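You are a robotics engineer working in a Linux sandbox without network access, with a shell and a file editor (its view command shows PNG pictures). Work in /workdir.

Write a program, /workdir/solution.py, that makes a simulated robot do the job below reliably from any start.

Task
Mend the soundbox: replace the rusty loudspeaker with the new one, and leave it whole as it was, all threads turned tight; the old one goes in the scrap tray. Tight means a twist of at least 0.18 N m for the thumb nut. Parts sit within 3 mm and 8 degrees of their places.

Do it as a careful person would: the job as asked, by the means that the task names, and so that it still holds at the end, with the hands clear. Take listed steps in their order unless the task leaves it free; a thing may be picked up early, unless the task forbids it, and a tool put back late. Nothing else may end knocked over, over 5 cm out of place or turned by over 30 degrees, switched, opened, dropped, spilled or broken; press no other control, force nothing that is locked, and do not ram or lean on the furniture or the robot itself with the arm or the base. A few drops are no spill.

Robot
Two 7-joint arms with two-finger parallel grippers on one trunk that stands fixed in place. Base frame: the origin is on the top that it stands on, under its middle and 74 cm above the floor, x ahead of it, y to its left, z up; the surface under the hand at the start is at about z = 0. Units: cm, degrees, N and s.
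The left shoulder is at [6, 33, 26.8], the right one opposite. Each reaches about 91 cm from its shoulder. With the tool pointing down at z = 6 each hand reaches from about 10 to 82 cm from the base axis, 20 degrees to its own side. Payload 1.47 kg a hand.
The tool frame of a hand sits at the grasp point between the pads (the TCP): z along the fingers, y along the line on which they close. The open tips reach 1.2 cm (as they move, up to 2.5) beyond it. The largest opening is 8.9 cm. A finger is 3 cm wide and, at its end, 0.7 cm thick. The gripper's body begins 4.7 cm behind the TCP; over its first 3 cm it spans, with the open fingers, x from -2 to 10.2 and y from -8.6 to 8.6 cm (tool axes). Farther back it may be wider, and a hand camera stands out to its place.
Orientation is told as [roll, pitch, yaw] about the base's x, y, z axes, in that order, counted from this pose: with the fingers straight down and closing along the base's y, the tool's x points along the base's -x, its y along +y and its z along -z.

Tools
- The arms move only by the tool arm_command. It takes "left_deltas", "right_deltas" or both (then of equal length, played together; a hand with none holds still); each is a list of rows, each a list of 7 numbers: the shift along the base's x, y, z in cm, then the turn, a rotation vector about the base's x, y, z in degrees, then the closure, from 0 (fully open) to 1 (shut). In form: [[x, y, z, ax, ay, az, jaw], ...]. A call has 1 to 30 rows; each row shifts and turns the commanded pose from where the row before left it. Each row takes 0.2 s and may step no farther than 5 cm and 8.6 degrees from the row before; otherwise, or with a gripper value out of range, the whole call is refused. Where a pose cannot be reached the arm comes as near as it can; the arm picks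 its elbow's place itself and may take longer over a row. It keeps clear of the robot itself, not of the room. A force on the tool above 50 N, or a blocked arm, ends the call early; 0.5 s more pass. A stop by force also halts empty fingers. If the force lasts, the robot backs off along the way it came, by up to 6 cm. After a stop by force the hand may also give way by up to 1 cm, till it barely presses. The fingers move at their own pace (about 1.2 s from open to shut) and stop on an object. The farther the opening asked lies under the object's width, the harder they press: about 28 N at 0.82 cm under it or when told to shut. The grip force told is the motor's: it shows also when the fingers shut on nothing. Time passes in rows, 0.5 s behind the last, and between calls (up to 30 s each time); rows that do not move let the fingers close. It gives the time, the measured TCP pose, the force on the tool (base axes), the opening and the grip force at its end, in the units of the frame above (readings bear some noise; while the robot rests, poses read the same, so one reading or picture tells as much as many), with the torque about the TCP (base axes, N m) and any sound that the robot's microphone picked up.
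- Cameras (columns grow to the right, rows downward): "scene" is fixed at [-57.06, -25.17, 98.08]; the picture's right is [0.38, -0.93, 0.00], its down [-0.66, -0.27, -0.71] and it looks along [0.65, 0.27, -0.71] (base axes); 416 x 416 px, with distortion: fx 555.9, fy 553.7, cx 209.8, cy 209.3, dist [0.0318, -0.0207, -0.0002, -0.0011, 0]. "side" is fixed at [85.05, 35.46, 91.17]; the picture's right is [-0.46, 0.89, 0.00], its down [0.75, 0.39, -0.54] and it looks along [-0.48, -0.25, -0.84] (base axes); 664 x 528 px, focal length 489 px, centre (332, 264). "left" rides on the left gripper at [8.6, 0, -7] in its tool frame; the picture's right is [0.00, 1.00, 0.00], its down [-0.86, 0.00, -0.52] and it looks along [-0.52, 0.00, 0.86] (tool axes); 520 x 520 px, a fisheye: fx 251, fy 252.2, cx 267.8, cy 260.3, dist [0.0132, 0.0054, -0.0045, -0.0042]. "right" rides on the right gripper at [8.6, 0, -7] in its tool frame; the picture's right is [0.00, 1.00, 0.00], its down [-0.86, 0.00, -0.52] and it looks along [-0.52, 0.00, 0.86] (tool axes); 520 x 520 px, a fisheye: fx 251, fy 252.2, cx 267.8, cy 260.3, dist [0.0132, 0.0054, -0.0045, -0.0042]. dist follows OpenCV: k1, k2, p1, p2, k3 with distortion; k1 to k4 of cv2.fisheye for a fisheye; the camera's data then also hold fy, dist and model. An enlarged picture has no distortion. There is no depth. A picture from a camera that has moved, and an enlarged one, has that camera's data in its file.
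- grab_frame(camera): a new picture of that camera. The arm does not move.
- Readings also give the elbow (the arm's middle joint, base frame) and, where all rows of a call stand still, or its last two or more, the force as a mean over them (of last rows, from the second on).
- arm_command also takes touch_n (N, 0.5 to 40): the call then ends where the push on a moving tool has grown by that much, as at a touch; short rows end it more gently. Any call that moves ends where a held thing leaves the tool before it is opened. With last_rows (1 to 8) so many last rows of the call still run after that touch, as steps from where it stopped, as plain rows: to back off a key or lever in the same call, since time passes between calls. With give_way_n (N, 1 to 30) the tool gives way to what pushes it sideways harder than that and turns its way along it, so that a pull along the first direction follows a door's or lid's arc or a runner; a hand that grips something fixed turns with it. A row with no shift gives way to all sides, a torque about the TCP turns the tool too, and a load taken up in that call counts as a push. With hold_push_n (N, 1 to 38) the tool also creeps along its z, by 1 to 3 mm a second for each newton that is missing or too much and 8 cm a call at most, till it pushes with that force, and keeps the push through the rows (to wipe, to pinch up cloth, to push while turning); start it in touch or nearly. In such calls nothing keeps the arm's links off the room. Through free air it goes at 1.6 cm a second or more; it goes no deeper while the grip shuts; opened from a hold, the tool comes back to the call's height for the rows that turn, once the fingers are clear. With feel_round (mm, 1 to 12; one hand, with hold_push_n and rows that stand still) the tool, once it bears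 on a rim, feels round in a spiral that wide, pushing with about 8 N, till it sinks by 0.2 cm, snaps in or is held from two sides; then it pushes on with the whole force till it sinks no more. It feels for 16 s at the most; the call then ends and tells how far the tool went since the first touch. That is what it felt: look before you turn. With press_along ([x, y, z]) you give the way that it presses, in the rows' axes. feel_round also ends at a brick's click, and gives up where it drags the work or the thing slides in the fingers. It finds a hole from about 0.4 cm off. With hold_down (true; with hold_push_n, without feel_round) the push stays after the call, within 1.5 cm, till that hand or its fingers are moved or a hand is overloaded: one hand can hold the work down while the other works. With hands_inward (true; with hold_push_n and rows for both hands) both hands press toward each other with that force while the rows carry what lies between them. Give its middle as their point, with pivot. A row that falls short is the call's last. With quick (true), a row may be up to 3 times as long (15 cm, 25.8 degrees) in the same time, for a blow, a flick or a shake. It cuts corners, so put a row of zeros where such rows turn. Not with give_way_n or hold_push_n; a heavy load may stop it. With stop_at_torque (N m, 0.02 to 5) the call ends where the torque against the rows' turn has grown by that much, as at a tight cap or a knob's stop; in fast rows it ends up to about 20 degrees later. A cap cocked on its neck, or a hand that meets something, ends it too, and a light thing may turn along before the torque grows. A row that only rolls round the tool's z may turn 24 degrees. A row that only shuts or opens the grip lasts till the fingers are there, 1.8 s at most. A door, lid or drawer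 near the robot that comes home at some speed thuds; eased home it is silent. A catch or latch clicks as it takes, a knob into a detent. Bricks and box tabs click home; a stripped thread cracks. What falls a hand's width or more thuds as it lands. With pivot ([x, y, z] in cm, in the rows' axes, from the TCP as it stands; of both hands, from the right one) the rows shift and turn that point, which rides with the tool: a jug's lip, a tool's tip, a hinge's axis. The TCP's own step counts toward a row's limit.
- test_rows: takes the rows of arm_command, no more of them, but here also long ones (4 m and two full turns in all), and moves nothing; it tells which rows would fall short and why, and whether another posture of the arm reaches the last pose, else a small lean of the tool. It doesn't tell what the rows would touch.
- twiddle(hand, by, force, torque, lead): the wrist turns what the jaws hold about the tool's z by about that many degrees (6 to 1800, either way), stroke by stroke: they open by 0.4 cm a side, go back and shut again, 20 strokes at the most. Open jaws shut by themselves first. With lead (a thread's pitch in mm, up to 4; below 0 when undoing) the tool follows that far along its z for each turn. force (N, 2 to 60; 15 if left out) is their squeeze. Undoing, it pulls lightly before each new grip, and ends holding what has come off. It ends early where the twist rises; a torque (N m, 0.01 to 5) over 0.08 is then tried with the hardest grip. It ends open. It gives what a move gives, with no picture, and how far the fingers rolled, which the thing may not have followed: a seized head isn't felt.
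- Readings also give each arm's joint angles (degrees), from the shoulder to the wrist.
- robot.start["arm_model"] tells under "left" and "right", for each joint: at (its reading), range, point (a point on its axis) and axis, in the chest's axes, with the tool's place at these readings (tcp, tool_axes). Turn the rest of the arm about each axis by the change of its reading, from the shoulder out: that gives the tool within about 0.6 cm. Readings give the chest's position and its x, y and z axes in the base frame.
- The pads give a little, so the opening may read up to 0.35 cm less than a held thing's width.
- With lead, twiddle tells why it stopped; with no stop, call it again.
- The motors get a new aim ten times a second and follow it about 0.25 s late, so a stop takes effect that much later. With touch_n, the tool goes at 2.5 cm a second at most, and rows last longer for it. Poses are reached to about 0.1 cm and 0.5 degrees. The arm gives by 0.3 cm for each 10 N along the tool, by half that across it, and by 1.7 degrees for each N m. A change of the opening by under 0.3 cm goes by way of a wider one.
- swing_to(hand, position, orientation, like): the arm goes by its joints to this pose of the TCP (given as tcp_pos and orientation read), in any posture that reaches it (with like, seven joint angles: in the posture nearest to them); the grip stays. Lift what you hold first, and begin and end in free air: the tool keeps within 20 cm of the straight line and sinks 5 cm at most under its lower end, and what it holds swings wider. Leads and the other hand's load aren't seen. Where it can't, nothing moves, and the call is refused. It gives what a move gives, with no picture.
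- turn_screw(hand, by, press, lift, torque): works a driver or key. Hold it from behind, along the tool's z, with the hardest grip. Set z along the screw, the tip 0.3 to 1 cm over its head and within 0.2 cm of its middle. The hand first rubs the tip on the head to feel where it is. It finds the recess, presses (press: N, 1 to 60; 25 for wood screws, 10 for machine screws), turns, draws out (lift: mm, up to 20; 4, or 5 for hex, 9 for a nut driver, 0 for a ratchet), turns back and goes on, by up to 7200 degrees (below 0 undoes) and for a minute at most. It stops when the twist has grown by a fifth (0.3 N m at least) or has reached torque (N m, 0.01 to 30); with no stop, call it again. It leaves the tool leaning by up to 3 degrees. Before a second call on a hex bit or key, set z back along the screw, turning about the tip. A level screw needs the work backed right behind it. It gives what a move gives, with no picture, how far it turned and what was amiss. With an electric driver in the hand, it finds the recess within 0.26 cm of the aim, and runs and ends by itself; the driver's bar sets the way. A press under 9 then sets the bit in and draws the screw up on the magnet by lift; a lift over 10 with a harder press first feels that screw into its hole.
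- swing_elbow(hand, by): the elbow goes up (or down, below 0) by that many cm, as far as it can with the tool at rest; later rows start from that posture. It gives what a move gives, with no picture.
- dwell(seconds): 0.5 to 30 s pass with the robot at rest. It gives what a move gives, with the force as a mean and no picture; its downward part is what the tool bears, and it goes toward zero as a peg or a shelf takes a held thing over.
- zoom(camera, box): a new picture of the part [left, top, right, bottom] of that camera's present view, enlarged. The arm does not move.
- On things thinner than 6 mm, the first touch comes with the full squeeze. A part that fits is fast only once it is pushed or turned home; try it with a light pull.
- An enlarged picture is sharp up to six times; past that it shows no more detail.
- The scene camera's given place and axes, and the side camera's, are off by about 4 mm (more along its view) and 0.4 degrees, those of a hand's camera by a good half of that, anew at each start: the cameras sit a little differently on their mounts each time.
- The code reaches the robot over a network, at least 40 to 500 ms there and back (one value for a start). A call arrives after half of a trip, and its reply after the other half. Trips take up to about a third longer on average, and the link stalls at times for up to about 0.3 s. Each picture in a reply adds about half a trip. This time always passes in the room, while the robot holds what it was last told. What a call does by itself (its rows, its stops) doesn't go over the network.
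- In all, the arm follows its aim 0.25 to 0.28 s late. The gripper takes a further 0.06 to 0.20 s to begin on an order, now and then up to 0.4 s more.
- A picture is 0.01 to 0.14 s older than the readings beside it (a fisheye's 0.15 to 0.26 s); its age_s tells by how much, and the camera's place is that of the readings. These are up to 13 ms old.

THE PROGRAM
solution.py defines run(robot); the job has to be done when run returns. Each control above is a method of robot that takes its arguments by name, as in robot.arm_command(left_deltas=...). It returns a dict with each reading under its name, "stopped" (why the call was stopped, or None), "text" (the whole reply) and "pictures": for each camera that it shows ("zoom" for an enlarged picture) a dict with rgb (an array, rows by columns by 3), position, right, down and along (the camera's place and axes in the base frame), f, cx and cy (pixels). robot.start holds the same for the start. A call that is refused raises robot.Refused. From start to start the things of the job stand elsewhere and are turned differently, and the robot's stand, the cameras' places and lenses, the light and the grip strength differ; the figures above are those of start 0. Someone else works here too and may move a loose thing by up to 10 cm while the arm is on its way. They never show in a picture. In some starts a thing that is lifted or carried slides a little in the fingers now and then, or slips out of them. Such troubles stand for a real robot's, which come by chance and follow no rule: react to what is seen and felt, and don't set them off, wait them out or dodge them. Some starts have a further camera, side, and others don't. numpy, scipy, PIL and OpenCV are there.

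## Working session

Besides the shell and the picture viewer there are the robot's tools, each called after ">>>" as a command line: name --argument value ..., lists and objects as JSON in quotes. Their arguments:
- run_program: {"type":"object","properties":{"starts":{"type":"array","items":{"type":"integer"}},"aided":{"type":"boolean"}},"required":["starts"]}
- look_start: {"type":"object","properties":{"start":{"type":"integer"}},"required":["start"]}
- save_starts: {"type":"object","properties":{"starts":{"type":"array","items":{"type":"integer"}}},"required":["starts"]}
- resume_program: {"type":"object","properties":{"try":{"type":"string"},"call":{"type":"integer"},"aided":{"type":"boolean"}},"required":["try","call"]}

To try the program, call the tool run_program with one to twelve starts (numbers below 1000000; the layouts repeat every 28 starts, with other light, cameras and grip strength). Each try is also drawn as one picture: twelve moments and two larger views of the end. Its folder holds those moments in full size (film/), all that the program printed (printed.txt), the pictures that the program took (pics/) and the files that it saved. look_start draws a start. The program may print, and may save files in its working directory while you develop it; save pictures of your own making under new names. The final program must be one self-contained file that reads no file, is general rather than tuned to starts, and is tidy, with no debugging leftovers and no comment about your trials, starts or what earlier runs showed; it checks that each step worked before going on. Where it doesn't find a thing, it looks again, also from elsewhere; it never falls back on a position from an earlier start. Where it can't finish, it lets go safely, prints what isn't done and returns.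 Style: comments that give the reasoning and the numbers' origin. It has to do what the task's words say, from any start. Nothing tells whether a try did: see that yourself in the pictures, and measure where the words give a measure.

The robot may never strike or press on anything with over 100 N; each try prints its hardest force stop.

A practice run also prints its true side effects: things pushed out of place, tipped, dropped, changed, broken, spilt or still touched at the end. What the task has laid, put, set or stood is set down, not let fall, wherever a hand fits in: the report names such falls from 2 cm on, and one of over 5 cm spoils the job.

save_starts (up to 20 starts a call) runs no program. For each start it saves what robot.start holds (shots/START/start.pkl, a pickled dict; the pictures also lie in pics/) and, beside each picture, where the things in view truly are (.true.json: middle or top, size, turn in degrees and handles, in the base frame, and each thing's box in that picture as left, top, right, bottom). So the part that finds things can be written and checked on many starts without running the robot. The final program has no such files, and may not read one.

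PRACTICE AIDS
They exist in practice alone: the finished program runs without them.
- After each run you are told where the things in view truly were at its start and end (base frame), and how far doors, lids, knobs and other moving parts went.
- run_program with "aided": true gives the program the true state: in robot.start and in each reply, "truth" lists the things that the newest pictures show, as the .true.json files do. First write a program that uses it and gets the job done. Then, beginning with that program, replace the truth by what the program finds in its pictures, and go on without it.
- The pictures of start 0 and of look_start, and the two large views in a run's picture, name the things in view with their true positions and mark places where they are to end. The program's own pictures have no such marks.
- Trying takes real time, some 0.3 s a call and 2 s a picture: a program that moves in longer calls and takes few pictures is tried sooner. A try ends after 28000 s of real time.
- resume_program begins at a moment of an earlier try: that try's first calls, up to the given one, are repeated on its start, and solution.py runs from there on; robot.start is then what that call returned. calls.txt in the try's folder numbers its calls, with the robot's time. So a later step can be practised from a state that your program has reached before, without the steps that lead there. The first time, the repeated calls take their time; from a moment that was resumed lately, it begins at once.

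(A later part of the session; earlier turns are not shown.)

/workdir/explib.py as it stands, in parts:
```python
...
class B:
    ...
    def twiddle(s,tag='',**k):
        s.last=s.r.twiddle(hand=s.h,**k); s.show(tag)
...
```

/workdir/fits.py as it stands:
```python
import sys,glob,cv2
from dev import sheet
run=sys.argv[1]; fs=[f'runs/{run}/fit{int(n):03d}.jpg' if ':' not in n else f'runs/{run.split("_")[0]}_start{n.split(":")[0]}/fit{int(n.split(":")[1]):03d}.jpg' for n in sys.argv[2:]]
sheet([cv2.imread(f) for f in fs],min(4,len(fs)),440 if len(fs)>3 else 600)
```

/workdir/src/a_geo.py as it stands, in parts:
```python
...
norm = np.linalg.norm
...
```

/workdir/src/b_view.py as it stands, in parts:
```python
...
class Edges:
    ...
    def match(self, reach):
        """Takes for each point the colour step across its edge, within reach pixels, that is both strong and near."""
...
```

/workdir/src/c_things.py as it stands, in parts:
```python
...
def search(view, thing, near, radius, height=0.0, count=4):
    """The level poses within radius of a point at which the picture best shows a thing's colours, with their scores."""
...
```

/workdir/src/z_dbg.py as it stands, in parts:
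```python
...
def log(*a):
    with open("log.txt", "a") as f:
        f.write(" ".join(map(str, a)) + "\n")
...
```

>>> run_program --starts '[2,3,4,6,7,8,9,10,11,13,14,15]'

```text
start 2: the program ran to its end; ended at 1513 s after 366 calls; force stops 0; side effects: none; picture: runs/017_start2/film.png
truly, at the start (base frame, cm): speaker panel middle [40.8, 9.4, 4.5], turned -153.0 degrees; new loudspeaker middle [63.0, 29.7, 2.1], turned 165.0 degrees; rear cover middle [40.8, 9.4, 5.7], turned -153.0 degrees; thumb nut middle [46.1, 12.0, 8.0], turned -153.0 degrees; thumb nut middle [35.6, 6.7, 8.0], turned -153.0 degrees; pod scrap top [19.4, -7.0, 0.4], turned -154.0 degrees; spares board middle [54.2, 32.6, 0.8], turned -127.0 degrees; leaflet middle [55.6, -6.1, 13.3], turned -135.0 degrees; scrap tray middle [19.4, -7.0, 1.5], turned -154.0 degrees
truly, at the end (base frame, cm): speaker panel middle [40.4, 9.8, 4.5], turned -152.0 degrees; new loudspeaker middle [40.4, 9.8, 4.3], turned -152.0 degrees; clamp strap middle [40.4, 9.8, 6.4], turned -152.0 degrees; rear cover middle [40.4, 9.8, 5.7], turned -152.0 degrees; thumb nut middle [45.5, 12.6, 8.0], turned 112.0 degrees; thumb nut middle [35.2, 7.0, 8.0], turned -13.0 degrees; rusty loudspeaker middle [19.5, -7.1, 2.0], turned -154.0 degrees; pod scrap top [19.4, -7.0, 0.4], turned -154.0 degrees; leaflet middle [55.6, -6.1, 13.3], turned -135.0 degrees; scrap tray middle [19.4, -7.0, 1.5], turned -154.0 degrees; spares board middle [54.2, 32.6, 0.8], turned -127.0 degrees
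The soundbox is mended.

start 3: the program ran to its end; ended at 1353 s after 338 calls; force stops 0; side effects: none; picture: runs/017_start3/film.png
truly, at the start (base frame, cm): speaker panel middle [26.2, 18.1, 4.5], turned -83.0 degrees; new loudspeaker middle [56.2, 24.2, 2.0], turned -22.0 degrees; rear cover middle [26.2, 18.1, 5.7], turned -83.0 degrees; thumb nut middle [25.5, 24.0, 8.0], turned -83.0 degrees; thumb nut middle [26.9, 12.3, 8.0], turned -83.0 degrees; pod scrap top [16.3, -9.4, 0.4], turned -145.0 degrees; leaflet middle [50.7, -9.2, 13.3], turned -131.0 degrees; spares board middle [56.3, 36.2, 0.8], turned -124.0 degrees
truly, at the end (base frame, cm): speaker panel middle [26.0, 18.1, 4.5], turned -83.0 degrees; new loudspeaker middle [26.1, 18.0, 4.3], turned -83.0 degrees; rear cover middle [26.0, 18.0, 5.7], turned -84.0 degrees; thumb nut middle [25.4, 24.0, 8.0], turned -19.0 degrees; thumb nut middle [26.7, 12.2, 8.0], turned -35.0 degrees; rusty loudspeaker middle [16.1, -9.6, 2.0], turned -144.0 degrees; pod scrap top [16.3, -9.4, 0.4], turned -145.0 degrees; leaflet middle [50.7, -9.2, 13.3], turned -131.0 degrees; scrap tray middle [16.3, -9.4, 1.5], turned -145.0 degrees; spares board middle [56.3, 36.2, 0.8], turned -124.0 degrees
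The soundbox is mended.

start 4: the program ran to its end; ended at 1272 s after 383 calls; force stops 0; side effects: none; picture: runs/017_start4/film.png
truly, at the start (base frame, cm): speaker panel middle [28.7, 17.0, 4.5], turned -140.0 degrees; new loudspeaker middle [62.0, 33.8, 2.1], turned -128.0 degrees; rear cover middle [28.7, 17.0, 5.7], turned -140.0 degrees; thumb nut middle [33.2, 20.8, 8.0], turned -140.0 degrees; thumb nut middle [24.2, 13.2, 8.0], turned -140.0 degrees; pod scrap top [16.5, -5.2, 0.4], turned -133.0 degrees; leaflet middle [54.7, -8.0, 13.3], turned -134.0 degrees; scrap tray middle [16.5, -5.2, 1.5], turned -133.0 degrees; spares board middle [54.6, 40.5, 0.8], turned -169.0 degrees
truly, at the end (base frame, cm): speaker panel middle [28.6, 17.1, 4.5], turned -140.0 degrees; new loudspeaker middle [28.5, 17.1, 4.3], turned -140.0 degrees; clamp strap middle [28.5, 17.1, 6.4], turned -140.0 degrees; rear cover middle [28.6, 17.1, 5.7], turned -140.0 degrees; thumb nut middle [33.1, 20.9, 8.0], turned -24.0 degrees; thumb nut middle [24.1, 13.3, 8.0], turned 136.0 degrees; rusty loudspeaker middle [16.4, -5.3, 2.0], turned -155.0 degrees; pod scrap top [16.5, -5.2, 0.4], turned -133.0 degrees; scrap tray middle [16.5, -5.2, 1.5], turned -133.0 degrees; leaflet middle [54.7, -8.0, 13.3], turned -134.0 degrees
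The soundbox is mended.

start 6: the program ran to its end; ended at 1211 s after 335 calls; force stops 0; side effects: none; picture: runs/017_start6/film.png
truly, at the start (base frame, cm): speaker panel middle [33.5, 15.2, 4.5], turned -164.0 degrees; new loudspeaker middle [55.3, 38.2, 2.7], turned -9.0 degrees; rear cover middle [33.5, 15.2, 5.7], turned -164.0 degrees; thumb nut middle [39.2, 16.8, 8.0], turned -164.0 degrees; thumb nut middle [27.9, 13.6, 8.0], turned -164.0 degrees; pod scrap top [18.1, -8.7, 0.4], turned -155.0 degrees; leaflet middle [60.9, -0.5, 13.3], turned -139.0 degrees; spares board middle [48.4, 34.7, 0.8], turned -126.0 degrees; scrap tray middle [18.1, -8.7, 1.5], turned -155.0 degrees
truly, at the end (base frame, cm): speaker panel middle [33.5, 15.3, 4.5], turned -164.0 degrees; new loudspeaker middle [33.5, 15.4, 4.3], turned -164.0 degrees; clamp strap middle [33.5, 15.3, 6.4], turned -164.0 degrees; rear cover middle [33.5, 15.3, 5.7], turned -164.0 degrees; thumb nut middle [39.2, 17.0, 8.0], turned 124.0 degrees; thumb nut middle [27.9, 13.7, 8.0], turned 64.0 degrees; rusty loudspeaker middle [18.4, -8.6, 2.0], turned -159.0 degrees; pod scrap top [18.1, -8.7, 0.4], turned -155.0 degrees; scrap tray middle [18.1, -8.7, 1.5], turned -155.0 degrees; leaflet middle [60.9, -0.5, 13.3], turned -139.0 degrees; spares board middle [48.4, 34.7, 0.8], turned -126.0 degrees
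The soundbox is mended.

start 7: the program ran to its end; ended at 1372 s after 370 calls; force stops 0; side effects: none; picture: runs/017_start7/film.png
truly, at the start (base frame, cm): speaker panel middle [22.1, 15.3, 4.5], turned -141.0 degrees; new loudspeaker middle [42.8, 25.1, 2.0], turned -139.0 degrees; rear cover middle [22.1, 15.3, 5.7], turned -141.0 degrees; thumb nut middle [26.6, 19.0, 8.0], turned -141.0 degrees; thumb nut middle [17.5, 11.5, 8.0], turned -141.0 degrees; pod scrap top [9.2, -11.4, 0.4], turned -148.0 degrees; leaflet middle [50.6, -3.2, 13.3], turned -139.0 degrees; spares board middle [43.8, 34.8, 0.8], turned -149.0 degrees
truly, at the end (base frame, cm): speaker panel middle [22.0, 15.5, 4.5], turned -140.0 degrees; new loudspeaker middle [21.9, 15.5, 4.3], turned -140.0 degrees; clamp strap middle [22.0, 15.5, 6.4], turned -140.0 degrees; rear cover middle [22.0, 15.5, 5.7], turned -140.0 degrees; thumb nut middle [26.5, 19.2, 8.0], turned 58.0 degrees; thumb nut middle [17.4, 11.7, 8.0], turned -103.0 degrees; rusty loudspeaker middle [9.4, -11.3, 2.0], turned -171.0 degrees; pod scrap top [9.2, -11.4, 0.4], turned -148.0 degrees; scrap tray middle [9.2, -11.4, 1.5], turned -148.0 degrees; leaflet middle [50.6, -3.2, 13.3], turned -139.0 degrees; spares board middle [43.8, 34.8, 0.8], turned -149.0 degrees
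The soundbox is mended.

start 8: the program ran to its end; ended at 1256 s after 399 calls; force stops 0; side effects: none; picture: runs/017_start8/film.png
truly, at the start (base frame, cm): speaker panel middle [34.7, 17.4, 4.5], turned -137.0 degrees; new loudspeaker middle [47.2, 10.9, 1.6], turned -145.0 degrees; rear cover middle [34.7, 17.4, 5.7], turned -137.0 degrees; thumb nut middle [39.0, 21.4, 8.0], turned -137.0 degrees; thumb nut middle [30.4, 13.4, 8.0], turned -137.0 degrees; pod scrap top [18.3, -9.2, 0.4], turned -155.0 degrees; leaflet middle [54.2, -8.8, 13.3], turned -136.0 degrees; spares board middle [51.5, 33.9, 0.8], turned -136.0 degrees; scrap tray middle [18.3, -9.2, 1.5], turned -155.0 degrees
truly, at the end (base frame, cm): speaker panel middle [34.5, 17.5, 4.5], turned -136.0 degrees; new loudspeaker middle [34.6, 17.5, 4.3], turned -136.0 degrees; clamp strap middle [34.4, 17.5, 6.4], turned -136.0 degrees; rear cover middle [34.5, 17.5, 5.7], turned -137.0 degrees; thumb nut middle [38.8, 21.6, 8.0], turned 122.0 degrees; thumb nut middle [30.3, 13.5, 8.0], turned 102.0 degrees; rusty loudspeaker middle [18.3, -9.2, 2.0], turned -155.0 degrees; pod scrap top [18.3, -9.2, 0.4], turned -155.0 degrees; leaflet middle [54.2, -8.8, 13.3], turned -136.0 degrees; scrap tray middle [18.3, -9.2, 1.5], turned -155.0 degrees; spares board middle [51.5, 33.9, 0.8], turned -136.0 degrees
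The soundbox is mended.

start 9: the program ran to its end; ended at 1189 s after 347 calls; force stops 0; side effects: none; picture: runs/017_start9/film.png
truly, at the start (base frame, cm): speaker panel middle [22.9, 17.9, 4.5], turned -160.0 degrees; new loudspeaker middle [47.1, 43.2, 2.6], turned 35.0 degrees; rear cover middle [22.9, 17.9, 5.7], turned -160.0 degrees; thumb nut middle [28.5, 19.9, 8.0], turned -160.0 degrees; thumb nut middle [17.4, 15.9, 8.0], turned -160.0 degrees; pod scrap top [14.0, -10.8, 0.4], turned -129.0 degrees; leaflet middle [49.3, -4.1, 13.3], turned -132.0 degrees; spares board middle [41.1, 36.5, 0.8], turned -162.0 degrees; scrap tray middle [14.0, -10.8, 1.5], turned -129.0 degrees
truly, at the end (base frame, cm): speaker panel middle [22.8, 18.0, 4.5], turned -160.0 degrees; new loudspeaker middle [22.9, 18.0, 4.3], turned -160.0 degrees; clamp strap middle [22.8, 18.0, 6.4], turned -160.0 degrees; rear cover middle [22.8, 18.1, 5.7], turned -160.0 degrees; thumb nut middle [28.4, 20.0, 8.0], turned 102.0 degrees; thumb nut middle [17.3, 16.0, 8.0], turned 166.0 degrees; rusty loudspeaker middle [15.2, -9.3, 2.0], turned -151.0 degrees; pod scrap top [14.0, -10.8, 0.4], turned -129.0 degrees; scrap tray middle [14.0, -10.8, 1.5], turned -129.0 degrees; leaflet middle [49.3, -4.1, 13.3], turned -132.0 degrees; spares board middle [41.1, 36.5, 0.8], turned -162.0 degrees
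The soundbox is mended.

start 10: the program ran to its end; ended at 1209 s after 364 calls; force stops 0; side effects: none; picture: runs/017_start10/film.png
truly, at the start (base frame, cm): speaker panel middle [38.1, 16.0, 4.5], turned -62.0 degrees; new loudspeaker middle [39.5, 41.0, 2.0], turned -98.0 degrees; rear cover middle [38.1, 16.0, 5.7], turned -62.0 degrees; thumb nut middle [35.3, 21.2, 8.0], turned -62.0 degrees; thumb nut middle [40.9, 10.8, 8.0], turned -62.0 degrees; pod scrap top [48.1, -15.2, 0.4], turned -120.0 degrees; leaflet middle [61.7, 24.8, 13.3], turned -92.0 degrees; scrap tray middle [48.1, -15.2, 1.5], turned -120.0 degrees; spares board middle [33.1, 45.8, 0.8], turned -108.0 degrees
truly, at the end (base frame, cm): speaker panel middle [38.0, 16.0, 4.5], turned -61.0 degrees; new loudspeaker middle [38.0, 16.0, 4.3], turned -61.0 degrees; clamp strap middle [38.0, 15.9, 6.4], turned -61.0 degrees; rear cover middle [38.0, 15.9, 5.7], turned -61.0 degrees; thumb nut middle [35.1, 21.2, 8.0], turned -126.0 degrees; thumb nut middle [40.8, 10.8, 8.0], turned 158.0 degrees; rusty loudspeaker middle [48.2, -15.1, 2.0], turned -120.0 degrees; pod scrap top [48.1, -15.2, 0.4], turned -120.0 degrees; leaflet middle [61.7, 24.8, 13.3], turned -92.0 degrees; spares board middle [33.1, 45.8, 0.8], turned -108.0 degrees
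Trying to fit the rear cover: the rear cover does not go down to its seat.
The soundbox is mended.

start 11: the program ran to its end; ended at 1667 s after 383 calls; force stops 0; side effects: none; picture: runs/017_start11/film.png
truly, at the start (base frame, cm): speaker panel middle [22.2, 20.2, 4.5], turned -166.0 degrees; new loudspeaker middle [46.2, 43.4, 3.2], turned -171.0 degrees; rear cover middle [22.2, 20.2, 5.7], turned -166.0 degrees; thumb nut middle [27.9, 21.6, 8.0], turned -166.0 degrees; thumb nut middle [16.5, 18.7, 8.0], turned -166.0 degrees; pod scrap top [10.1, -10.0, 0.4], turned -137.0 degrees; leaflet middle [50.6, 6.6, 13.3], turned -131.0 degrees; spares board middle [42.7, 42.1, 0.8], turned -146.0 degrees
truly, at the end (base frame, cm): speaker panel middle [21.9, 20.4, 4.5], turned -167.0 degrees; new loudspeaker middle [21.9, 20.3, 4.3], turned -166.0 degrees; rear cover middle [22.0, 20.4, 5.7], turned -167.0 degrees; thumb nut middle [27.7, 21.7, 8.0], turned -94.0 degrees; thumb nut middle [16.2, 19.0, 8.0], turned 35.0 degrees; rusty loudspeaker middle [10.2, -9.9, 2.0], turned -158.0 degrees; pod scrap top [10.1, -10.0, 0.4], turned -137.0 degrees; leaflet middle [50.6, 6.6, 13.3], turned -131.0 degrees; scrap tray middle [10.1, -10.0, 1.5], turned -137.0 degrees; spares board middle [42.7, 42.1, 0.8], turned -146.0 degrees
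Trying to take off the rear cover: the left arm was stopped: stopped in row 16 (left hand): the held thing left the tool; the commanded pose is now the measured one.
Trying to fit the new loudspeaker: the panel is not where it was.
Trying to fit the thumb nut: the left arm was stopped: stopped in row 5 (left hand): the held thing left the tool; the commanded pose is now the measured one.
The soundbox is mended.

start 13: the program ran to its end; ended at 1201 s after 339 calls; force stops 0; side effects: none; picture: runs/017_start13/film.png
truly, at the start (base frame, cm): speaker panel middle [35.8, 15.8, 4.5], turned -169.0 degrees; new loudspeaker middle [56.8, 38.2, 2.9], turned 13.0 degrees; rear cover middle [35.8, 15.8, 5.7], turned -169.0 degrees; thumb nut middle [41.6, 17.0, 8.0], turned -169.0 degrees; thumb nut middle [30.1, 14.7, 8.0], turned -169.0 degrees; pod scrap top [15.9, -10.7, 0.4], turned -157.0 degrees; leaflet middle [61.5, 0.0, 13.3], turned -135.0 degrees; spares board middle [50.2, 35.8, 0.8], turned -115.0 degrees; scrap tray middle [15.9, -10.7, 1.5], turned -157.0 degrees
truly, at the end (base frame, cm): speaker panel middle [35.8, 15.9, 4.5], turned -169.0 degrees; new loudspeaker middle [35.8, 16.0, 4.3], turned -169.0 degrees; clamp strap middle [35.8, 15.9, 6.4], turned -169.0 degrees; rear cover middle [35.9, 16.0, 5.7], turned -169.0 degrees; thumb nut middle [41.6, 17.1, 8.0], turned 90.0 degrees; thumb nut middle [30.0, 14.8, 8.0], turned -178.0 degrees; rusty loudspeaker middle [15.8, -10.8, 2.0], turned -156.0 degrees; pod scrap top [15.9, -10.7, 0.4], turned -157.0 degrees; leaflet middle [61.5, 0.0, 13.3], turned -135.0 degrees; spares board middle [50.2, 35.8, 0.8], turned -115.0 degrees; scrap tray middle [15.9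, -10.7, 1.5], turned -157.0 degrees
The soundbox is mended.

start 14: the program ran to its end; ended at 1246 s after 376 calls; force stops 0; side effects: none; picture: runs/017_start14/film.png
truly, at the start (base frame, cm): speaker panel middle [21.3, 18.9, 4.5], turned -158.0 degrees; new loudspeaker middle [50.2, 29.5, 2.1], turned -156.0 degrees; rear cover middle [21.3, 18.9, 5.7], turned -158.0 degrees; thumb nut middle [26.7, 21.1, 8.0], turned -158.0 degrees; thumb nut middle [15.8, 16.6, 8.0], turned -158.0 degrees; pod scrap top [12.0, -13.2, 0.4], turned -155.0 degrees; leaflet middle [48.7, 3.7, 13.3], turned -136.0 degrees; spares board middle [45.1, 37.7, 0.8], turned -105.0 degrees
truly, at the end (base frame, cm): speaker panel middle [21.2, 19.2, 4.5], turned -158.0 degrees; new loudspeaker middle [21.1, 19.2, 4.3], turned -157.0 degrees; clamp strap middle [21.2, 19.2, 6.4], turned -158.0 degrees; rear cover middle [21.2, 19.2, 5.7], turned -158.0 degrees; thumb nut middle [26.6, 21.4, 8.0], turned 135.0 degrees; thumb nut middle [15.7, 16.9, 8.0], turned -94.0 degrees; rusty loudspeaker middle [14.1, -12.3, 2.0], turned -155.0 degrees; pod scrap top [12.0, -13.2, 0.4], turned -155.0 degrees; leaflet middle [48.7, 3.7, 13.3], turned -136.0 degrees; scrap tray middle [12.0, -13.2, 1.5], turned -155.0 degrees
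The soundbox is mended.

start 15: the program ran to its end; ended at 1327 s after 353 calls; force stops 0; side effects: none; picture: runs/017_start15/film.png
truly, at the start (base frame, cm): speaker panel middle [32.3, 16.6, 4.5], turned -142.0 degrees; new loudspeaker middle [58.0, 41.7, 2.4], turned 160.0 degrees; rear cover middle [32.3, 16.6, 5.7], turned -142.0 degrees; thumb nut middle [37.0, 20.2, 8.0], turned -142.0 degrees; thumb nut middle [27.7, 12.9, 8.0], turned -142.0 degrees; pod scrap top [15.0, -8.3, 0.4], turned -131.0 degrees; leaflet middle [50.4, -10.4, 13.3], turned -131.0 degrees; spares board middle [50.6, 35.7, 0.8], turned -157.0 degrees; scrap tray middle [15.0, -8.3, 1.5], turned -131.0 degrees
truly, at the end (base frame, cm): speaker panel middle [32.2, 16.6, 4.5], turned -142.0 degrees; new loudspeaker middle [32.3, 16.6, 4.3], turned -142.0 degrees; clamp strap middle [32.3, 16.7, 6.4], turned -142.0 degrees; rear cover middle [32.2, 16.7, 5.7], turned -142.0 degrees; thumb nut middle [36.9, 20.3, 8.0], turned -172.0 degrees; thumb nut middle [27.6, 13.0, 8.0], turned 144.0 degrees; rusty loudspeaker middle [15.2, -8.1, 2.0], turned -153.0 degrees; pod scrap top [15.0, -8.3, 0.4], turned -131.0 degrees; leaflet middle [50.4, -10.4, 13.3], turned -131.0 degrees; scrap tray middle [15.0, -8.3, 1.5], turned -131.0 degrees; spares board middle [50.6, 35.7, 0.8], turned -157.0 degrees
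Trying to fit the rear cover: the left arm was stopped: stopped in row 2 (left hand): the held thing left the tool; the commanded pose is now the measured one.
The soundbox is mended.
```

```bash
cd /workdir; cp -r src /tmp/src_017; cat > summ.py <<'E'
import sys,glob,re,numpy as np
for d in sorted(glob.glob(f'runs/{sys.argv[1]}_*'),key=lambda d:int(d.split('start')[1])):
    L=open(d+'/log.txt').read().split('\n'); step='';prev=None;slides=[];low=[];aims=[];jam=0;rolled=[];tot=0;fails=0;j3=0;j7=0;F=0
    for l in L:
        if l.startswith('STEP'): step=l[5:9]+l.split()[-1]; prev=None
        m=re.match(r'\s+held \[(.*)\]',l)
        if m:
            h=np.array(m[1].split(),float)
            if prev is not None and np.linalg.norm(h[:3]-prev[:3])>.12: slides.append(step+str((h-prev)[[0,2,3,4]].round(1).tolist()).replace(' ',''))
            prev=h
        m=re.match(r'\s+fit (\d+) (held)? ?(.*?) \[.*edges (\S+) col (\S+)',l)
        if m and step[:4]!='find':
            e,c=float(m[4]),float(m[5])
            if e<.62 or (not m[2] and c<.6): fails+=1
            if (.55<e<.7 or (e>.62 and not m[2] and c<.66)): low.append(f"{m[1]}{'H' if m[2] else ''}{m[3].split()[-1][:3]}:{e:.2f}/{c:.2f}")
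        if 'AIM' in l: aims.append(l.split()[2][0]+('x' if 'True' in l else ''))
        if 'too hard' in l: jam+=1
        m=re.search(r"'by': 1800.*rolled: (\S+)'",l)
        if m:
            tot+=float(m[1])
            if 'rose to' in l: rolled.append(int(tot)); tot=0
        m=re.search(r' F \[(.*?)\].* j (\S+) (\S+)',l)
        if m:
            F=max(F,np.linalg.norm(np.array(m[1].split(','),float))); j3=max(j3,abs(int(m[2])))
            if 'twi' not in l: j7=max(j7,abs(int(m[3])))
    print(d[5:],'miss',''.join(a[0] for a in aims if 'x' in a),'jam',jam,'rolled',rolled,'badfits',fails,'j3',j3,'j7',j7,f'F{F:.0f}','cannot',sum('cannot' in l for l in L),'slides',*slides,'low',*low[:7])
E
python3 summ.py 017; python3 summ.py 016
```

```text
017_start2 miss nn jam 0 rolled [2195, 2243] badfits 1 j3 93 j7 155 F2 cannot 0 slides low
017_start3 miss n jam 0 rolled [2242, 2221] badfits 1 j3 59 j7 172 F3 cannot 0 slides low
017_start4 miss c jam 0 rolled [2512, 2252] badfits 1 j3 106 j7 173 F4 cannot 0 slides fit strap[-0.1,0.1,-2.8,-0.1] low 83Hnut:0.63/0.00
017_start6 miss  jam 0 rolled [2417, 2243] badfits 0 j3 112 j7 171 F3 cannot 0 slides low
017_start7 miss cc jam 0 rolled [2227, 2249] badfits 0 j3 120 j7 168 F3 cannot 0 slides low
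017_start8 miss nnnnn jam 0 rolled [2238, 2242] badfits 1 j3 70 j7 172 F3 cannot 0 slides fit nut[-0.1,0.2,-1.6,-0.8] low 14Hnut:0.58/0.00 77Hnut:0.66/0.00
017_start9 miss snn jam 0 rolled [2234, 2444] badfits 0 j3 113 j7 168 F4 cannot 0 slides low 19Hnut:0.69/0.00
017_start10 miss nn jam 0 rolled [2233, 2241] badfits 0 j3 58 j7 171 F3 cannot 0 slides takestrap[-0.1,-0.1,-0.1,-0.4] fit strap[-0.1,0.1,-0.1,2.0] fit cover[0.0,-0.5,0.1,-0.1] fit cover[0.0,-0.3,0.0,-0.1] low
017_start11 miss  jam 2 rolled [2224, 2189] badfits 3 j3 117 j7 164 F3 cannot 0 slides takestrap[0.0,-0.3,1.9,0.0] low 14Hnut:0.69/0.00 39Hstr:0.67/0.00 54pan:0.99/0.59 57pan:0.99/0.64
017_start13 miss  jam 1 rolled [2236, 2447] badfits 0 j3 58 j7 170 F3 cannot 0 slides low 21Hnut:0.65/0.00 78Hnut:0.64/0.00
017_start14 miss sn jam 0 rolled [2233, 2252] badfits 0 j3 124 j7 165 F3 cannot 0 slides takestrap[-0.1,0.1,0.2,-0.1] fit strap[0.0,-0.3,-0.1,0.0] low 20Hnut:0.69/0.00 48lou:0.91/0.65
017_start15 miss  jam 1 rolled [2258, 2241] badfits 0 j3 102 j7 171 F3 cannot 0 slides fit strap[0.0,-0.2,-2.2,0.0] low 76nut:0.67/0.92 82pan:0.69/0.86
016_start0 miss n jam 0 rolled [2243, 2204] badfits 5 j3 72 j7 165 F4 cannot 0 slides low 18Hnut:0.58/0.00 19Hnut:0.61/0.00
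016_start1 miss  jam 1 rolled [2223, 2164] badfits 0 j3 50 j7 154 F3 cannot 0 slides low 18Hnut:0.68/0.00
016_start5 miss  jam 0 rolled [2233, 2226] badfits 0 j3 110 j7 170 F3 cannot 0 slides low 19Hnut:0.68/0.00 77Hnut:0.64/0.00
016_start12 miss nnnnn jam 0 rolled [2208, 2271] badfits 0 j3 76 j7 172 F2 cannot 6 slides fit loudspeaker[-0.0,-0.2,-0.6,-0.0] low 16Hnut:0.68/0.00
```

```bash
cd /workdir; grep -n -B3 -A16 "held thing left" runs/017_start11/log.txt | cut -c1-150 | head -70
```

```text
97-889 l arm 21  [-7.94 14.04 18.79] [0.0, 0.1, 53.5] F [-0.3, -0.3, -0.5] gap 1.58 j 41 -35  
98-   fit 27 held rear cover [-7.97 14.03 11.50] yaw -126.7 tilt 0.4 edges 0.97 col 0.00
99-   held [-0.02 0.02 -7.29 -0.25 -0.51 179.66]
100:894 l arm 24 {'touch_n': 4} [-7.95 13.98 12.21] [-0.6, 0.2, 53.6] F [0.4, -0.6, 1.0] gap 0.0 j 40 -27 stopped in row 16 (left hand): the held thin
101:SETBACK the left arm was stopped: stopped in row 16 (left hand): the held thing left the tool; the commanded pose is now the measured one
102-896 l arm 3  [-7.88 13.93 19.56] [-0.6, 0.3, 53.6] F [-0.7, 0.1, 0.6] gap 0.0 j 32 -26  
103-898 l arm 1  [-7.90 13.92 19.54] [-0.6, 0.1, 53.6] F [1.1, 0.0, 0.3] gap 8.89 j 32 -26  
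104-   fit 28  rear cover [-8.23 13.92 0.25] yaw 58.0 tilt 5.8 edges 0.52 col 0.88
105-   fit 29  rear cover [-7.99 14.13 -0.24] yaw 57.5 tilt 3.6 edges 0.51 col 0.97
106-   fit 30  rear cover [-8.08 13.52 -0.36] yaw 57.8 tilt 0.1 edges 0.99 col 0.98
107-904 l arm 3  [-8.14 13.57 16.90] [0.0, 0.1, 57.9] F [0.4, 0.1, -0.2] gap 8.89 j 36 -23  
108-906 l arm 1  [-8.14 13.57 16.89] [0.0, 0.2, 57.9] F [0.4, 0.1, -0.6] gap 3.85 j 36 -23  
109-   fit 31  rear cover [-8.13 13.94 -0.01] yaw -122.5 tilt 0.1 edges 0.96 col 0.97
110-911 l arm 16 {'touch_n': 5} [-8.11 13.86 9.65] [0.0, 0.0, 57.6] F [0.6, 0.0, -0.3] gap 3.85 j 44 -24  
111-   fit 32  rear cover [-8.12 13.94 -0.04] yaw -122.5 tilt 0.1 edges 0.97 col 0.97
112-914 l arm 11 {'touch_n': 5} [-8.13 13.94 7.25] [0.0, 0.0, 57.6] F [-0.7, 0.0, 0.5] gap 3.85 j 48 -24  
113-916 l arm 2  [-8.13 13.94 7.25] [0.0, 0.0, 57.1] F [-0.4, 1.5, -0.6] gap 3.85 j 48 -25  
114-917 l arm 1  [-8.13 13.94 7.24] [0.0, 0.0, 57.1] F [-0.2, 0.1, -0.5] gap 1.61 j 48 -25  
115-923 l arm 5 {'touch_n': 15} [-8.07 14.02 18.78] [0.0, 0.0, 57.1] F [0.0, 0.4, -0.8] gap 1.61 j 34 -24  
116-   fit 33 held rear cover [-8.05 14.03 11.49] yaw -123.3 tilt 0.1 edges 0.96 col 0.00
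117-   held [0.02 -0.01 -7.29 -0.03 -0.08 179.55]
--
333-1413 l arm 11 {'touch_n': 5} [25.97 48.03 2.72] [-0.1, 0.3, -129.0] F [0.2, -0.8, 0.4] gap 4.82 j -15 22  
334-1414 l arm 2  [25.99 47.93 2.85] [0.2, -0.1, -129.0] F [-0.1, -0.1, -0.3] gap 4.82 j -16 21  
335-1416 l arm 1  [25.99 47.93 2.84] [0.2, -0.1, -129.0] F [0.3, -0.8, 0.0] gap 2.53 j -16 21  
336:1420 l arm 5 {'touch_n': 15} [25.98 47.98 11.60] [0.2, -0.1, -129.0] F [-0.1, 1.0, 0.6] gap 0.01 j -13 22 stopped in row 5 (left hand): the held t
337:SETBACK the left arm was stopped: stopped in row 5 (left hand): the held thing left the tool; the commanded pose is now the measured one
338-1422 l arm 4  [26.00 47.99 19.63] [0.3, 0.1, -129.0] F [0.2, 0.3, -0.1] gap 0.01 j -10 21  
339-1424 l arm 1  [26.00 47.98 19.59] [0.2, -0.1, -129.0] F [1.1, 0.5, -0.5] gap 8.89 j -10 21  
340-   fit 86  thumb nut [26.31 47.53 -0.17] yaw -13.6 tilt 2.5 edges 0.91 col 0.97
341-1428 l arm 5  [26.27 47.56 12.76] [-0.1, 0.3, -133.6] F [0.1, 0.0, -0.1] gap 8.89 j -12 19  
342-1430 l arm 1  [26.25 47.55 12.72] [-0.1, 0.3, -133.6] F [-0.6, -0.1, 1.0] gap 4.89 j -12 19  
343-   fit 87  thumb nut [26.28 47.57 -0.03] yaw 44.3 tilt 0.3 edges 0.88 col 0.97
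344-1434 l arm 16 {'touch_n': 5} [26.31 47.54 5.23] [0.2, -0.2, -133.7] F [-0.3, -0.7, 0.3] gap 4.89 j -15 18  
345-   fit 88  thumb nut [26.28 47.57 -0.01] yaw 14.5 tilt 0.3 edges 0.95 col 0.97
346-1438 l arm 11 {'touch_n': 5} [26.33 47.61 2.68] [-0.2, 0.1, -133.7] F [-1.3, 0.1, -0.4] gap 4.89 j -15 18  
347-1439 l arm 2  [26.32 47.47 2.77] [0.2, -0.2, -133.7] F [-0.4, -1.2, -0.3] gap 4.89 j -16 17  
348-1440 l arm 1  [26.21 47.61 2.77] [0.0, 0.1, -133.2] F [0.2, 0.1, -0.3] gap 4.89 j -15 18  
349-1441 l arm 1  [26.33 47.64 2.79] [0.0, 0.0, -133.8] F [0.5, 0.5, -0.3] gap 4.89 j -16 18  
350-1442 l arm 1  [26.34 47.52 2.76] [0.0, 0.0, -133.8] F [-0.1, 0.4, -0.1] gap 4.89 j -15 18  
351-1443 l arm 1  [26.23 47.52 2.76] [0.0, 0.0, -133.3] F [0.3, -0.2, 0.0] gap 4.89 j -15 18  
352-1444 l arm 1  [26.24 47.64 2.76] [0.0, 0.0, -133.8] F [-0.4, -0.5, 0.2] gap 4.89 j -16 18  
353-1445 l arm 1  [26.31 47.64 2.67] [0.0, 0.0, -133.8] F [0.4, -0.6, 0.7] gap 4.89 j -16 18  
```

```bash
cd /workdir; for s in 2 3 4 6 7 8 9 10 11 13 14 15; do echo -n "$s: "; grep "fit .* new loud" runs/017_start$s/log.txt | grep -v held | awk '{print $5,$6,$13}' | head -4 | tr '\n' ' '; echo; done; awk '{for(i=1;i<=NF;i++) if($i=="j" && ($(i+1)>75||$(i+1)<-75)) print FILENAME":"FNR, $1,$2,$3,$4,$5,$6,$7,$8, "j",$(i+1),$(i+2)}' runs/017_start{7,14}/log.txt | cut -c6-110 | head -40
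```

```text
2: [63.08 29.48 0.96 loudspeaker   [62.89 29.76 0.95 [62.87 29.77 0.97 
3: [56.29 24.44 0.95 loudspeaker   [56.35 24.47 0.93 [56.32 24.48 0.95 
4: [62.11 33.88 0.97 loudspeaker   [62.02 33.90 0.93 [62.81 33.06 0.19 
6: [55.31 37.70 0.96 loudspeaker   [55.16 37.95 0.96 [55.14 37.94 0.96 
7: [42.64 25.38 0.96 loudspeaker   [42.70 25.24 0.92 [42.71 25.25 0.97 
8: [46.76 11.08 0.95 loudspeaker   [47.26 10.94 0.93 [47.24 10.93 0.96 
9: [46.46 43.13 0.94 loudspeaker   [46.91 43.10 0.96 [46.90 43.08 0.97 
10: [39.24 41.21 0.94 loudspeaker   [39.29 41.01 0.92 [39.28 41.02 0.96 
11: [46.20 43.64 0.93 loudspeaker   [46.24 43.44 0.93 [46.25 43.39 0.96 
13: [56.45 38.25 0.94 loudspeaker   [56.49 38.13 0.92 [56.46 38.11 0.95 
14: [50.10 29.85 0.97 loudspeaker   [50.12 29.59 0.94 [50.12 29.56 0.95 
15: [57.81 41.85 0.95 loudspeaker   [57.87 41.51 0.96 [57.87 41.52 0.98 
017_start7/log.txt:150 728 l arm 13 [3.99 -11.76 16.66] [0.2, j 89 86
017_start7/log.txt:152 730 l arm 4 [9.39 -11.26 16.02] [0.2, j 88 80
017_start7/log.txt:155 736 l arm 24 {'touch_n': 4} [9.51 -11.25 j 119 68
017_start7/log.txt:156 738 l arm 8 {'touch_n': 2.5} [9.43 -11.33 j 120 68
017_start7/log.txt:157 740 l arm 1 [9.53 -11.22 4.67] [0.1, j 120 68
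017_start7/log.txt:158 741 l arm 4 [9.52 -11.23 14.58] [0.2, j 94 80
017_start7/log.txt:161 742 l arm 1 [9.60 -11.24 15.10] [0.1, j 92 81
017_start14/log.txt:144 639 l arm 15 [8.36 -15.31 16.94] [-0.3, j 108 97
017_start14/log.txt:146 641 l arm 5 [14.15 -12.17 15.65] [-0.4, j 103 92
017_start14/log.txt:149 647 l arm 23 {'touch_n': 4} [14.19 -12.07 j 123 80
017_start14/log.txt:150 649 l arm 12 {'touch_n': 2.5} [14.12 -12.36 j 124 79
017_start14/log.txt:151 651 l arm 1 [14.08 -12.27 4.64] [0.1, j 124 79
017_start14/log.txt:152 652 l arm 4 [14.19 -12.26 14.59] [0.1, j 104 91
017_start14/log.txt:155 653 l arm 1 [14.09 -12.26 15.24] [0.1, j 103 92
```

```bash
cd /workdir; grep -n -B6 -A14 "held thing left" runs/017_start15/log.txt | cut -c1-150 | head -24; echo; grep -n -B14 -A14 "SETBACK" runs/017_start10/log.txt | cut -c1-150
```

```text
229-   fit 58  rear cover [32.06 46.00 -0.01] yaw -3.2 tilt 0.1 edges 0.98 col 0.93
230-854 l arm 16 {'touch_n': 5} [32.24 46.13 9.74] [-0.2, 0.2, 176.7] F [-0.5, 0.4, -0.2] gap 3.76 j 10 -34  
231-   fit 59  rear cover [32.06 46.01 -0.03] yaw -3.2 tilt 0.1 edges 1.00 col 0.97
232-857 l arm 11 {'touch_n': 5} [32.00 46.07 7.13] [-0.1, 0.1, 177.2] F [0.3, 0.4, -0.4] gap 3.76 j 11 -34  
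233-858 l arm 2  [32.06 45.97 7.25] [0.1, -0.3, 176.7] F [1.2, 0.9, -0.2] gap 3.76 j 11 -34  
234-860 l arm 1  [32.06 45.97 7.25] [0.1, -0.3, 176.7] F [-1.2, 0.4, -0.2] gap 1.63 j 11 -34  
235:862 l arm 5 {'touch_n': 15} [32.00 45.95 10.77] [0.1, -0.3, 176.7] F [-0.3, 0.4, 0.8] gap 0.0 j 10 -34 stopped in row 2 (left hand): the held thin
236:SETBACK the left arm was stopped: stopped in row 2 (left hand): the held thing left the tool; the commanded pose is now the measured one
237-864 l arm 4  [32.04 45.94 19.46] [0.0, -0.2, 176.7] F [-0.8, -0.4, -0.8] gap 0.0 j 8 -34  
238-866 l arm 1  [31.96 45.95 19.41] [0.1, -0.3, 176.7] F [-0.4, -0.1, 0.4] gap 8.88 j 8 -34  
239-   fit 60  rear cover [31.98 45.83 -0.03] yaw 173.7 tilt 0.2 edges 1.00 col 0.98
240-868 l arm 3  [32.03 45.84 17.30] [-0.1, 0.0, 173.6] F [-0.1, -0.7, -0.7] gap 8.88 j 7 -36  
241-870 l arm 1  [32.03 45.84 17.29] [-0.1, 0.0, 173.6] F [-1.2, -0.2, -0.3] gap 3.77 j 7 -36  
242-   fit 61  rear cover [31.99 45.82 -0.02] yaw -6.3 tilt 0.1 edges 0.98 col 0.97
243-875 l arm 17 {'touch_n': 5} [32.01 45.78 9.74] [-0.1, 0.0, 173.6] F [-1.0, 1.1, -0.2] gap 3.77 j 8 -36  
244-   fit 62  rear cover [31.97 45.81 -0.03] yaw -6.2 tilt 0.1 edges 0.99 col 0.97
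245-878 l arm 11 {'touch_n': 5} [32.02 45.80 7.29] [-0.1, 0.0, 174.1] F [0.6, 0.7, 0.3] gap 3.77 j 8 -35  
246-879 l arm 2  [32.01 45.80 7.27] [0.2, 0.2, 173.6] F [0.2, -0.5, -0.2] gap 3.77 j 8 -36  
247-880 l arm 1  [31.98 45.83 7.28] [0.2, 0.2, 173.6] F [-0.1, -0.2, 0.1] gap 1.59 j 8 -36  
248-886 l arm 5 {'touch_n': 15} [31.97 45.93 18.83] [0.2, 0.2, 173.6] F [-0.1, 0.1, -0.1] gap 1.59 j 7 -37  
249-   fit 63 held rear cover [31.93 45.92 11.51] yaw -6.2 tilt 0.1 edges 0.98 col 0.00
250-   held [0.06 -0.01 -7.32 0.26 -0.15 -179.82]

246-728 l arm 1  [38.06 16.07 12.87] [0.1, 0.0, 118.4] F [0.1, -1.2, -1.0] gap 1.58 j 9 -36  
247-731 l arm 10 {'touch_n': 3} [38.06 16.07 11.96] [0.1, -0.1, 118.4] F [-0.3, -0.7, -1.5] gap 1.58 j 9 -36  
248-   AIM rear cover [0.00 0.00] off [0.03 -0.02 -0.64 0.07 0.06 -0.02] False
249-732 l arm 4 {'touch_n': 7} [38.08 16.07 11.11] [0.1, -0.1, 118.4] F [-0.4, 0.6, -0.6] gap 1.58 j 9 -36  
250-734 l arm 9 {'touch_n': 4} [38.05 16.07 10.87] [0.1, -0.1, 118.4] F [0.8, -0.1, 0.1] gap 1.58 j 9 -36 stopped in row 4 (left hand): the force on t
251-   SEAT rear cover [0.04 -0.01 0.27 0.07 0.06 -0.02]
252-735 l arm 7 {'touch_n': 4} [38.08 16.06 10.87] [0.1, -0.1, 118.4] F [0.6, -0.1, 0.3] gap 1.58 j 9 -36 stopped in row 4 (left hand): the force on t
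253-   SEAT rear cover [0.01 -0.03 0.27 0.07 0.06 -0.02]
254-737 l arm 7 {'touch_n': 4} [38.06 16.02 10.88] [-0.2, -0.3, 118.4] F [0.5, 0.1, 0.2] gap 1.58 j 9 -35 stopped in row 4 (left hand): the force on t
255-   SEAT rear cover [-0.01 0.00 0.28 -0.23 -0.14 -0.02]
256-738 l arm 7 {'touch_n': 4} [38.10 16.00 10.88] [-0.2, -0.3, 118.4] F [-0.3, -0.3, 1.0] gap 1.58 j 9 -35 stopped in row 4 (left hand): the force on
257-   SEAT rear cover [-0.05 -0.02 0.28 -0.23 -0.14 -0.02]
258-740 l arm 7 {'touch_n': 4} [38.09 16.05 10.88] [0.0, -0.1, 118.4] F [0.2, 0.1, 1.8] gap 1.58 j 9 -35 stopped in row 5 (left hand): the force on th
259-   SEAT rear cover [-0.00 -0.04 0.28 -0.03 0.06 -0.02]
260:SETBACK the rear cover does not go down to its seat
261-741 l arm 4  [38.00 16.16 19.35] [0.0, -0.1, 118.4] F [0.4, 0.3, -0.9] gap 1.58 j 8 -36  
262-742 l arm 1  [38.00 16.05 21.38] [-0.1, -0.1, 118.4] F [0.1, 0.0, -0.9] gap 1.58 j 8 -36  
263-744 l arm 4  [36.10 19.54 21.19] [0.0, -0.1, 118.4] F [0.2, 0.0, -0.9] gap 1.58 j 5 -40  
264-   fit 63  panel [38.05 16.00 -0.06] yaw 118.6 tilt 0.2 edges 0.99 col 0.85
265-746 l arm 4  [38.14 16.00 19.30] [0.0, -0.1, 118.4] F [0.0, 0.3, -1.2] gap 1.58 j 8 -36  
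266-   fit 64 held rear cover [38.12 15.97 11.24] yaw 118.6 tilt 0.2 edges 0.98 col 0.00
267-   held [-0.04 0.01 -8.06 -0.03 0.06 0.12]
268-   fit 65  panel [38.06 15.99 -0.05] yaw 118.6 tilt 0.1 edges 0.99 col 0.85
269-751 l arm 15 {'touch_n': 5} [38.07 16.00 13.11] [0.0, -0.1, 118.4] F [0.6, -1.2, -0.3] gap 1.58 j 9 -36  
270-752 l arm 2  [38.04 16.09 13.08] [0.3, -0.2, 118.8] F [-0.1, -0.2, -1.4] gap 1.58 j 9 -36  
271-752 l arm 1  [38.07 15.98 13.17] [0.3, -0.2, 118.7] F [0.1, 0.1, -0.6] gap 1.58 j 9 -35  
272-753 l arm 1  [38.06 16.01 13.12] [-0.2, -0.1, 118.2] F [-0.1, -1.0, 0.1] gap 1.58 j 9 -36  
273-756 l arm 10 {'touch_n': 3} [38.14 16.05 12.16] [0.0, 0.1, 118.6] F [0.1, 0.8, -2.0] gap 1.58 j 9 -36  
274-   AIM rear cover [0.00 0.00] off [-0.01 -0.08 -0.70 -0.03 0.16 0.14] False
```

```bash
cd /workdir; for s in 2 3 4 8; do echo == $s; awk '/STEP take/{f=1} f&&/ fit /{n=NF; if($(n-2)<0.62 && $3!="held"){print prev; print; c=2; next} else if(c>0){print; c--}; prev=$0}' runs/017_start$s/log.txt | cut -c1-120; done; echo; awk '/STEP take/{f=1} f&&/ fit /{n=NF; if(($(n-2)<0.62||$n<.6) && $3!="held"){print}}' runs/016_start0/log.txt | cut -c1-120
```

```text
== 2
   fit 50  clamp strap [16.02 9.96 -0.09] yaw -96.6 tilt 1.8 edges 0.87 col 0.97
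   fit 51  clamp strap [16.83 9.88 -0.00] yaw -98.0 tilt 0.3 edges 0.07 col 0.33
   fit 52  clamp strap [23.75 14.45 -0.16] yaw 85.4 tilt 4.2 edges 0.93 col 0.97
   fit 53  clamp strap [23.62 14.26 -0.11] yaw -95.4 tilt 1.7 edges 0.82 col 0.97
== 3
   fit 65  thumb nut [44.06 15.96 -0.04] yaw 177.5 tilt 0.1 edges 0.85 col 0.97
   fit 66  thumb nut [44.26 15.28 -0.02] yaw 177.6 tilt 0.1 edges 0.01 col 0.45
   fit 67  thumb nut [36.99 14.55 0.05] yaw -1.0 tilt 1.8 edges 0.82 col 0.97
   fit 68  thumb nut [36.93 14.58 -0.04] yaw 179.7 tilt 0.7 edges 0.86 col 0.97
== 4
   fit 42  new loudspeaker [62.02 33.90 0.54] yaw 51.6 tilt 4.8 edges 0.93 col 0.92
   fit 43  new loudspeaker [62.81 33.06 0.24] yaw 49.0 tilt 11.0 edges 0.19 col 0.55
   fit 44  new loudspeaker [58.26 27.82 0.07] yaw 48.9 tilt 0.1 edges 0.95 col 0.87
   fit 45  new loudspeaker [58.29 27.82 0.03] yaw 48.9 tilt 0.2 edges 0.94 col 0.97
== 8

   fit 57  rear cover [58.27 21.68 0.03] yaw -131.9 tilt 1.7 edges 0.18 col 0.72
   fit 58  rear cover [53.25 15.94 0.31] yaw 50.4 tilt 5.7 edges 0.49 col 0.97
   fit 59  rear cover [54.07 17.03 0.79] yaw 50.5 tilt 6.4 edges 0.52 col 0.81
```

```bash
cd /workdir; python3 fits.py 017_start11 54 8:14 8:77 13:78 15:82 11:39 11:28 15:76; grep -h "fit 14 \|fit 77 " -A1 runs/017_start8/log.txt | cut -c1-120; grep -h -A12 "fit 7[0-9] held thumb" runs/017_start8/log.txt | grep "held \[\|AIM" | head -20
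```

```text
   fit 14 held thumb nut [30.14 36.07 11.77] yaw 18.6 tilt 1.9 edges 0.58 col 0.00
   held [0.04 0.00 -2.69 0.38 1.72 -168.65]
--
   fit 77 held thumb nut [30.35 13.59 11.65] yaw 43.8 tilt 1.0 edges 0.66 col 0.00
   held [0.06 -0.02 -2.77 0.37 0.25 179.51]
   held [0.01 -0.02 -2.77 0.49 0.01 179.79]
   held [0.06 -0.02 -2.77 0.37 0.25 179.51]
   AIM thumb nut [0.00 0.00] off [-0.02 -0.00 -0.00 0.04 -0.06 0.04] True
   held [0.03 -0.02 -2.77 0.37 0.22 179.21]
```

View /workdir/v/a.png

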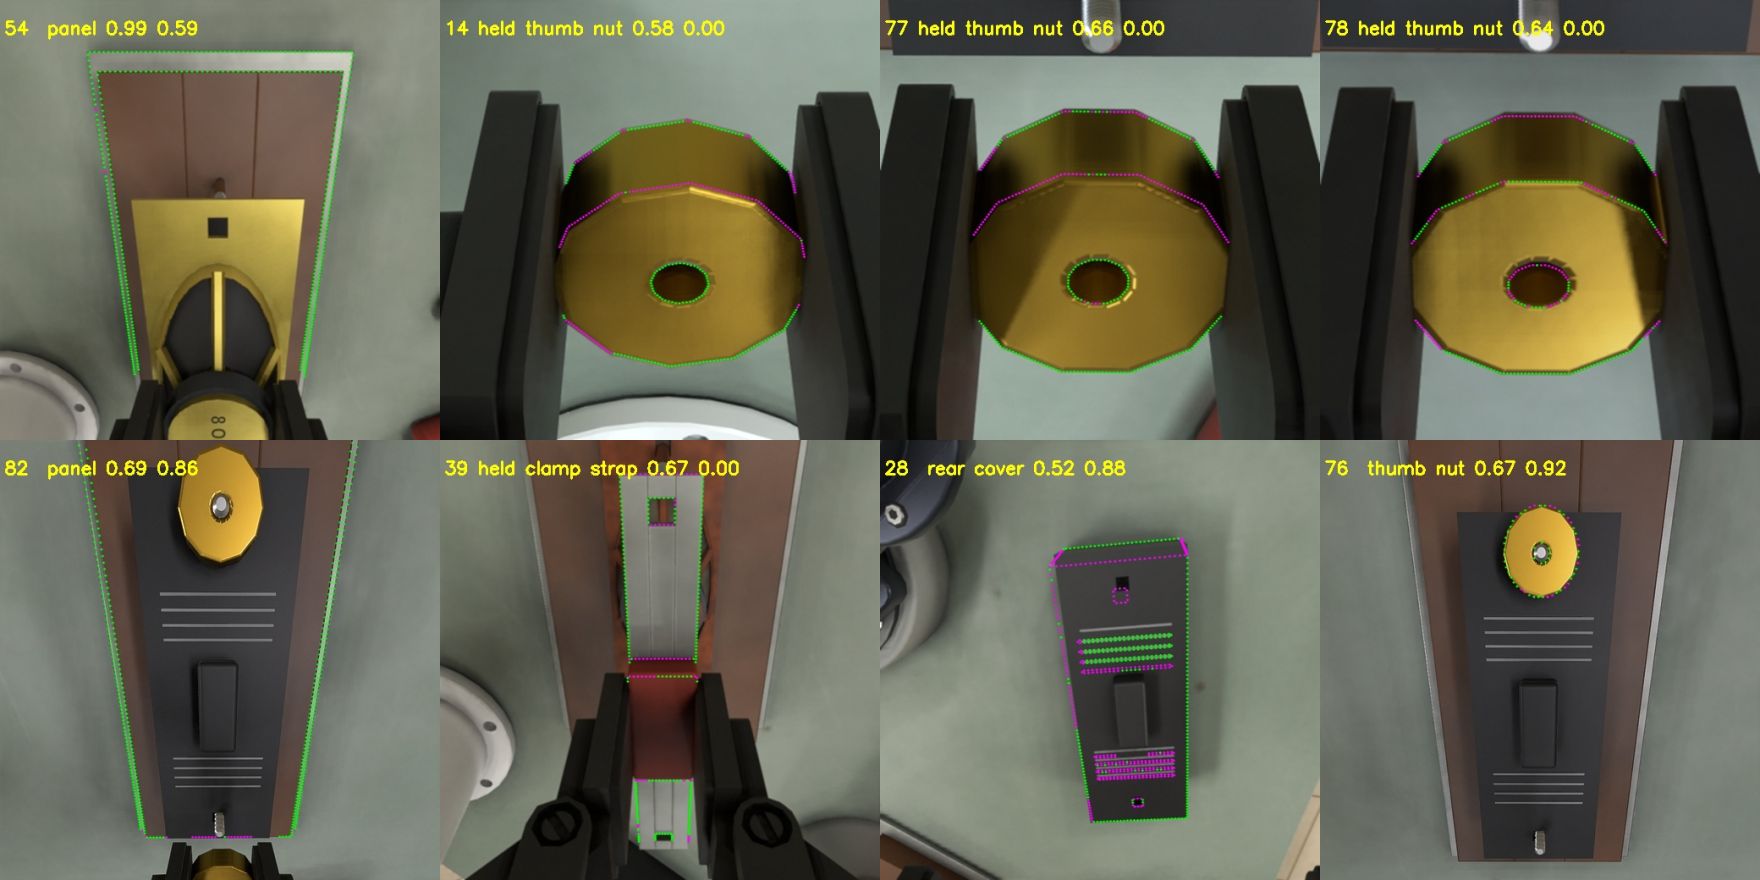

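```bash
cd /workdir; grep -n twiddle runs/017_start6/calls.txt | tail -3; cat > solution.py <<'E'
import numpy as np
def run(robot):
    def go(rows,**k):
        r=robot.arm_command(left_deltas=rows,**k); return r
    r=go([[0,0,0,0,0,0,1]]); r=robot.dwell(seconds=1); y0=r['left_orientation'][2]
    print('grip',r['left_finger_gap'],r['left_torque'],y0)
    o=[]
    for d in [-0.5]*6+[-1]*6+[1]*16+[3]*6:
        r=go([[0,0,0,0,0,d,1]]+[[0,0,0,0,0,0,1]]*5); o.append(f"{(r['left_orientation'][2]-y0+180)%360-180:.1f}:{r['left_torque'][2]:.2f}")
    print(' '.join(o))
    r=robot.twiddle(hand='left',by=1800,lead=.8,torque=.26); print(r['stopped'],r['text'][-120:].replace('\n','|'),r.get('fingers rolled'))
    r=robot.twiddle(hand='left',by=1800,lead=.8,torque=.26); print(r['stopped'],r.get('fingers rolled'),r.get('strokes'),r['left_joint angles'])
    r=robot.twiddle(hand='left',by=1800,lead=.8,torque=.26); print(r['stopped'],r.get('fingers rolled'),r.get('strokes'),r['left_joint angles'])
E
```

```text
326:326 1104.5 s twiddle
327:327 1165.8 s twiddle
328:328 1201.3 s twiddle
```

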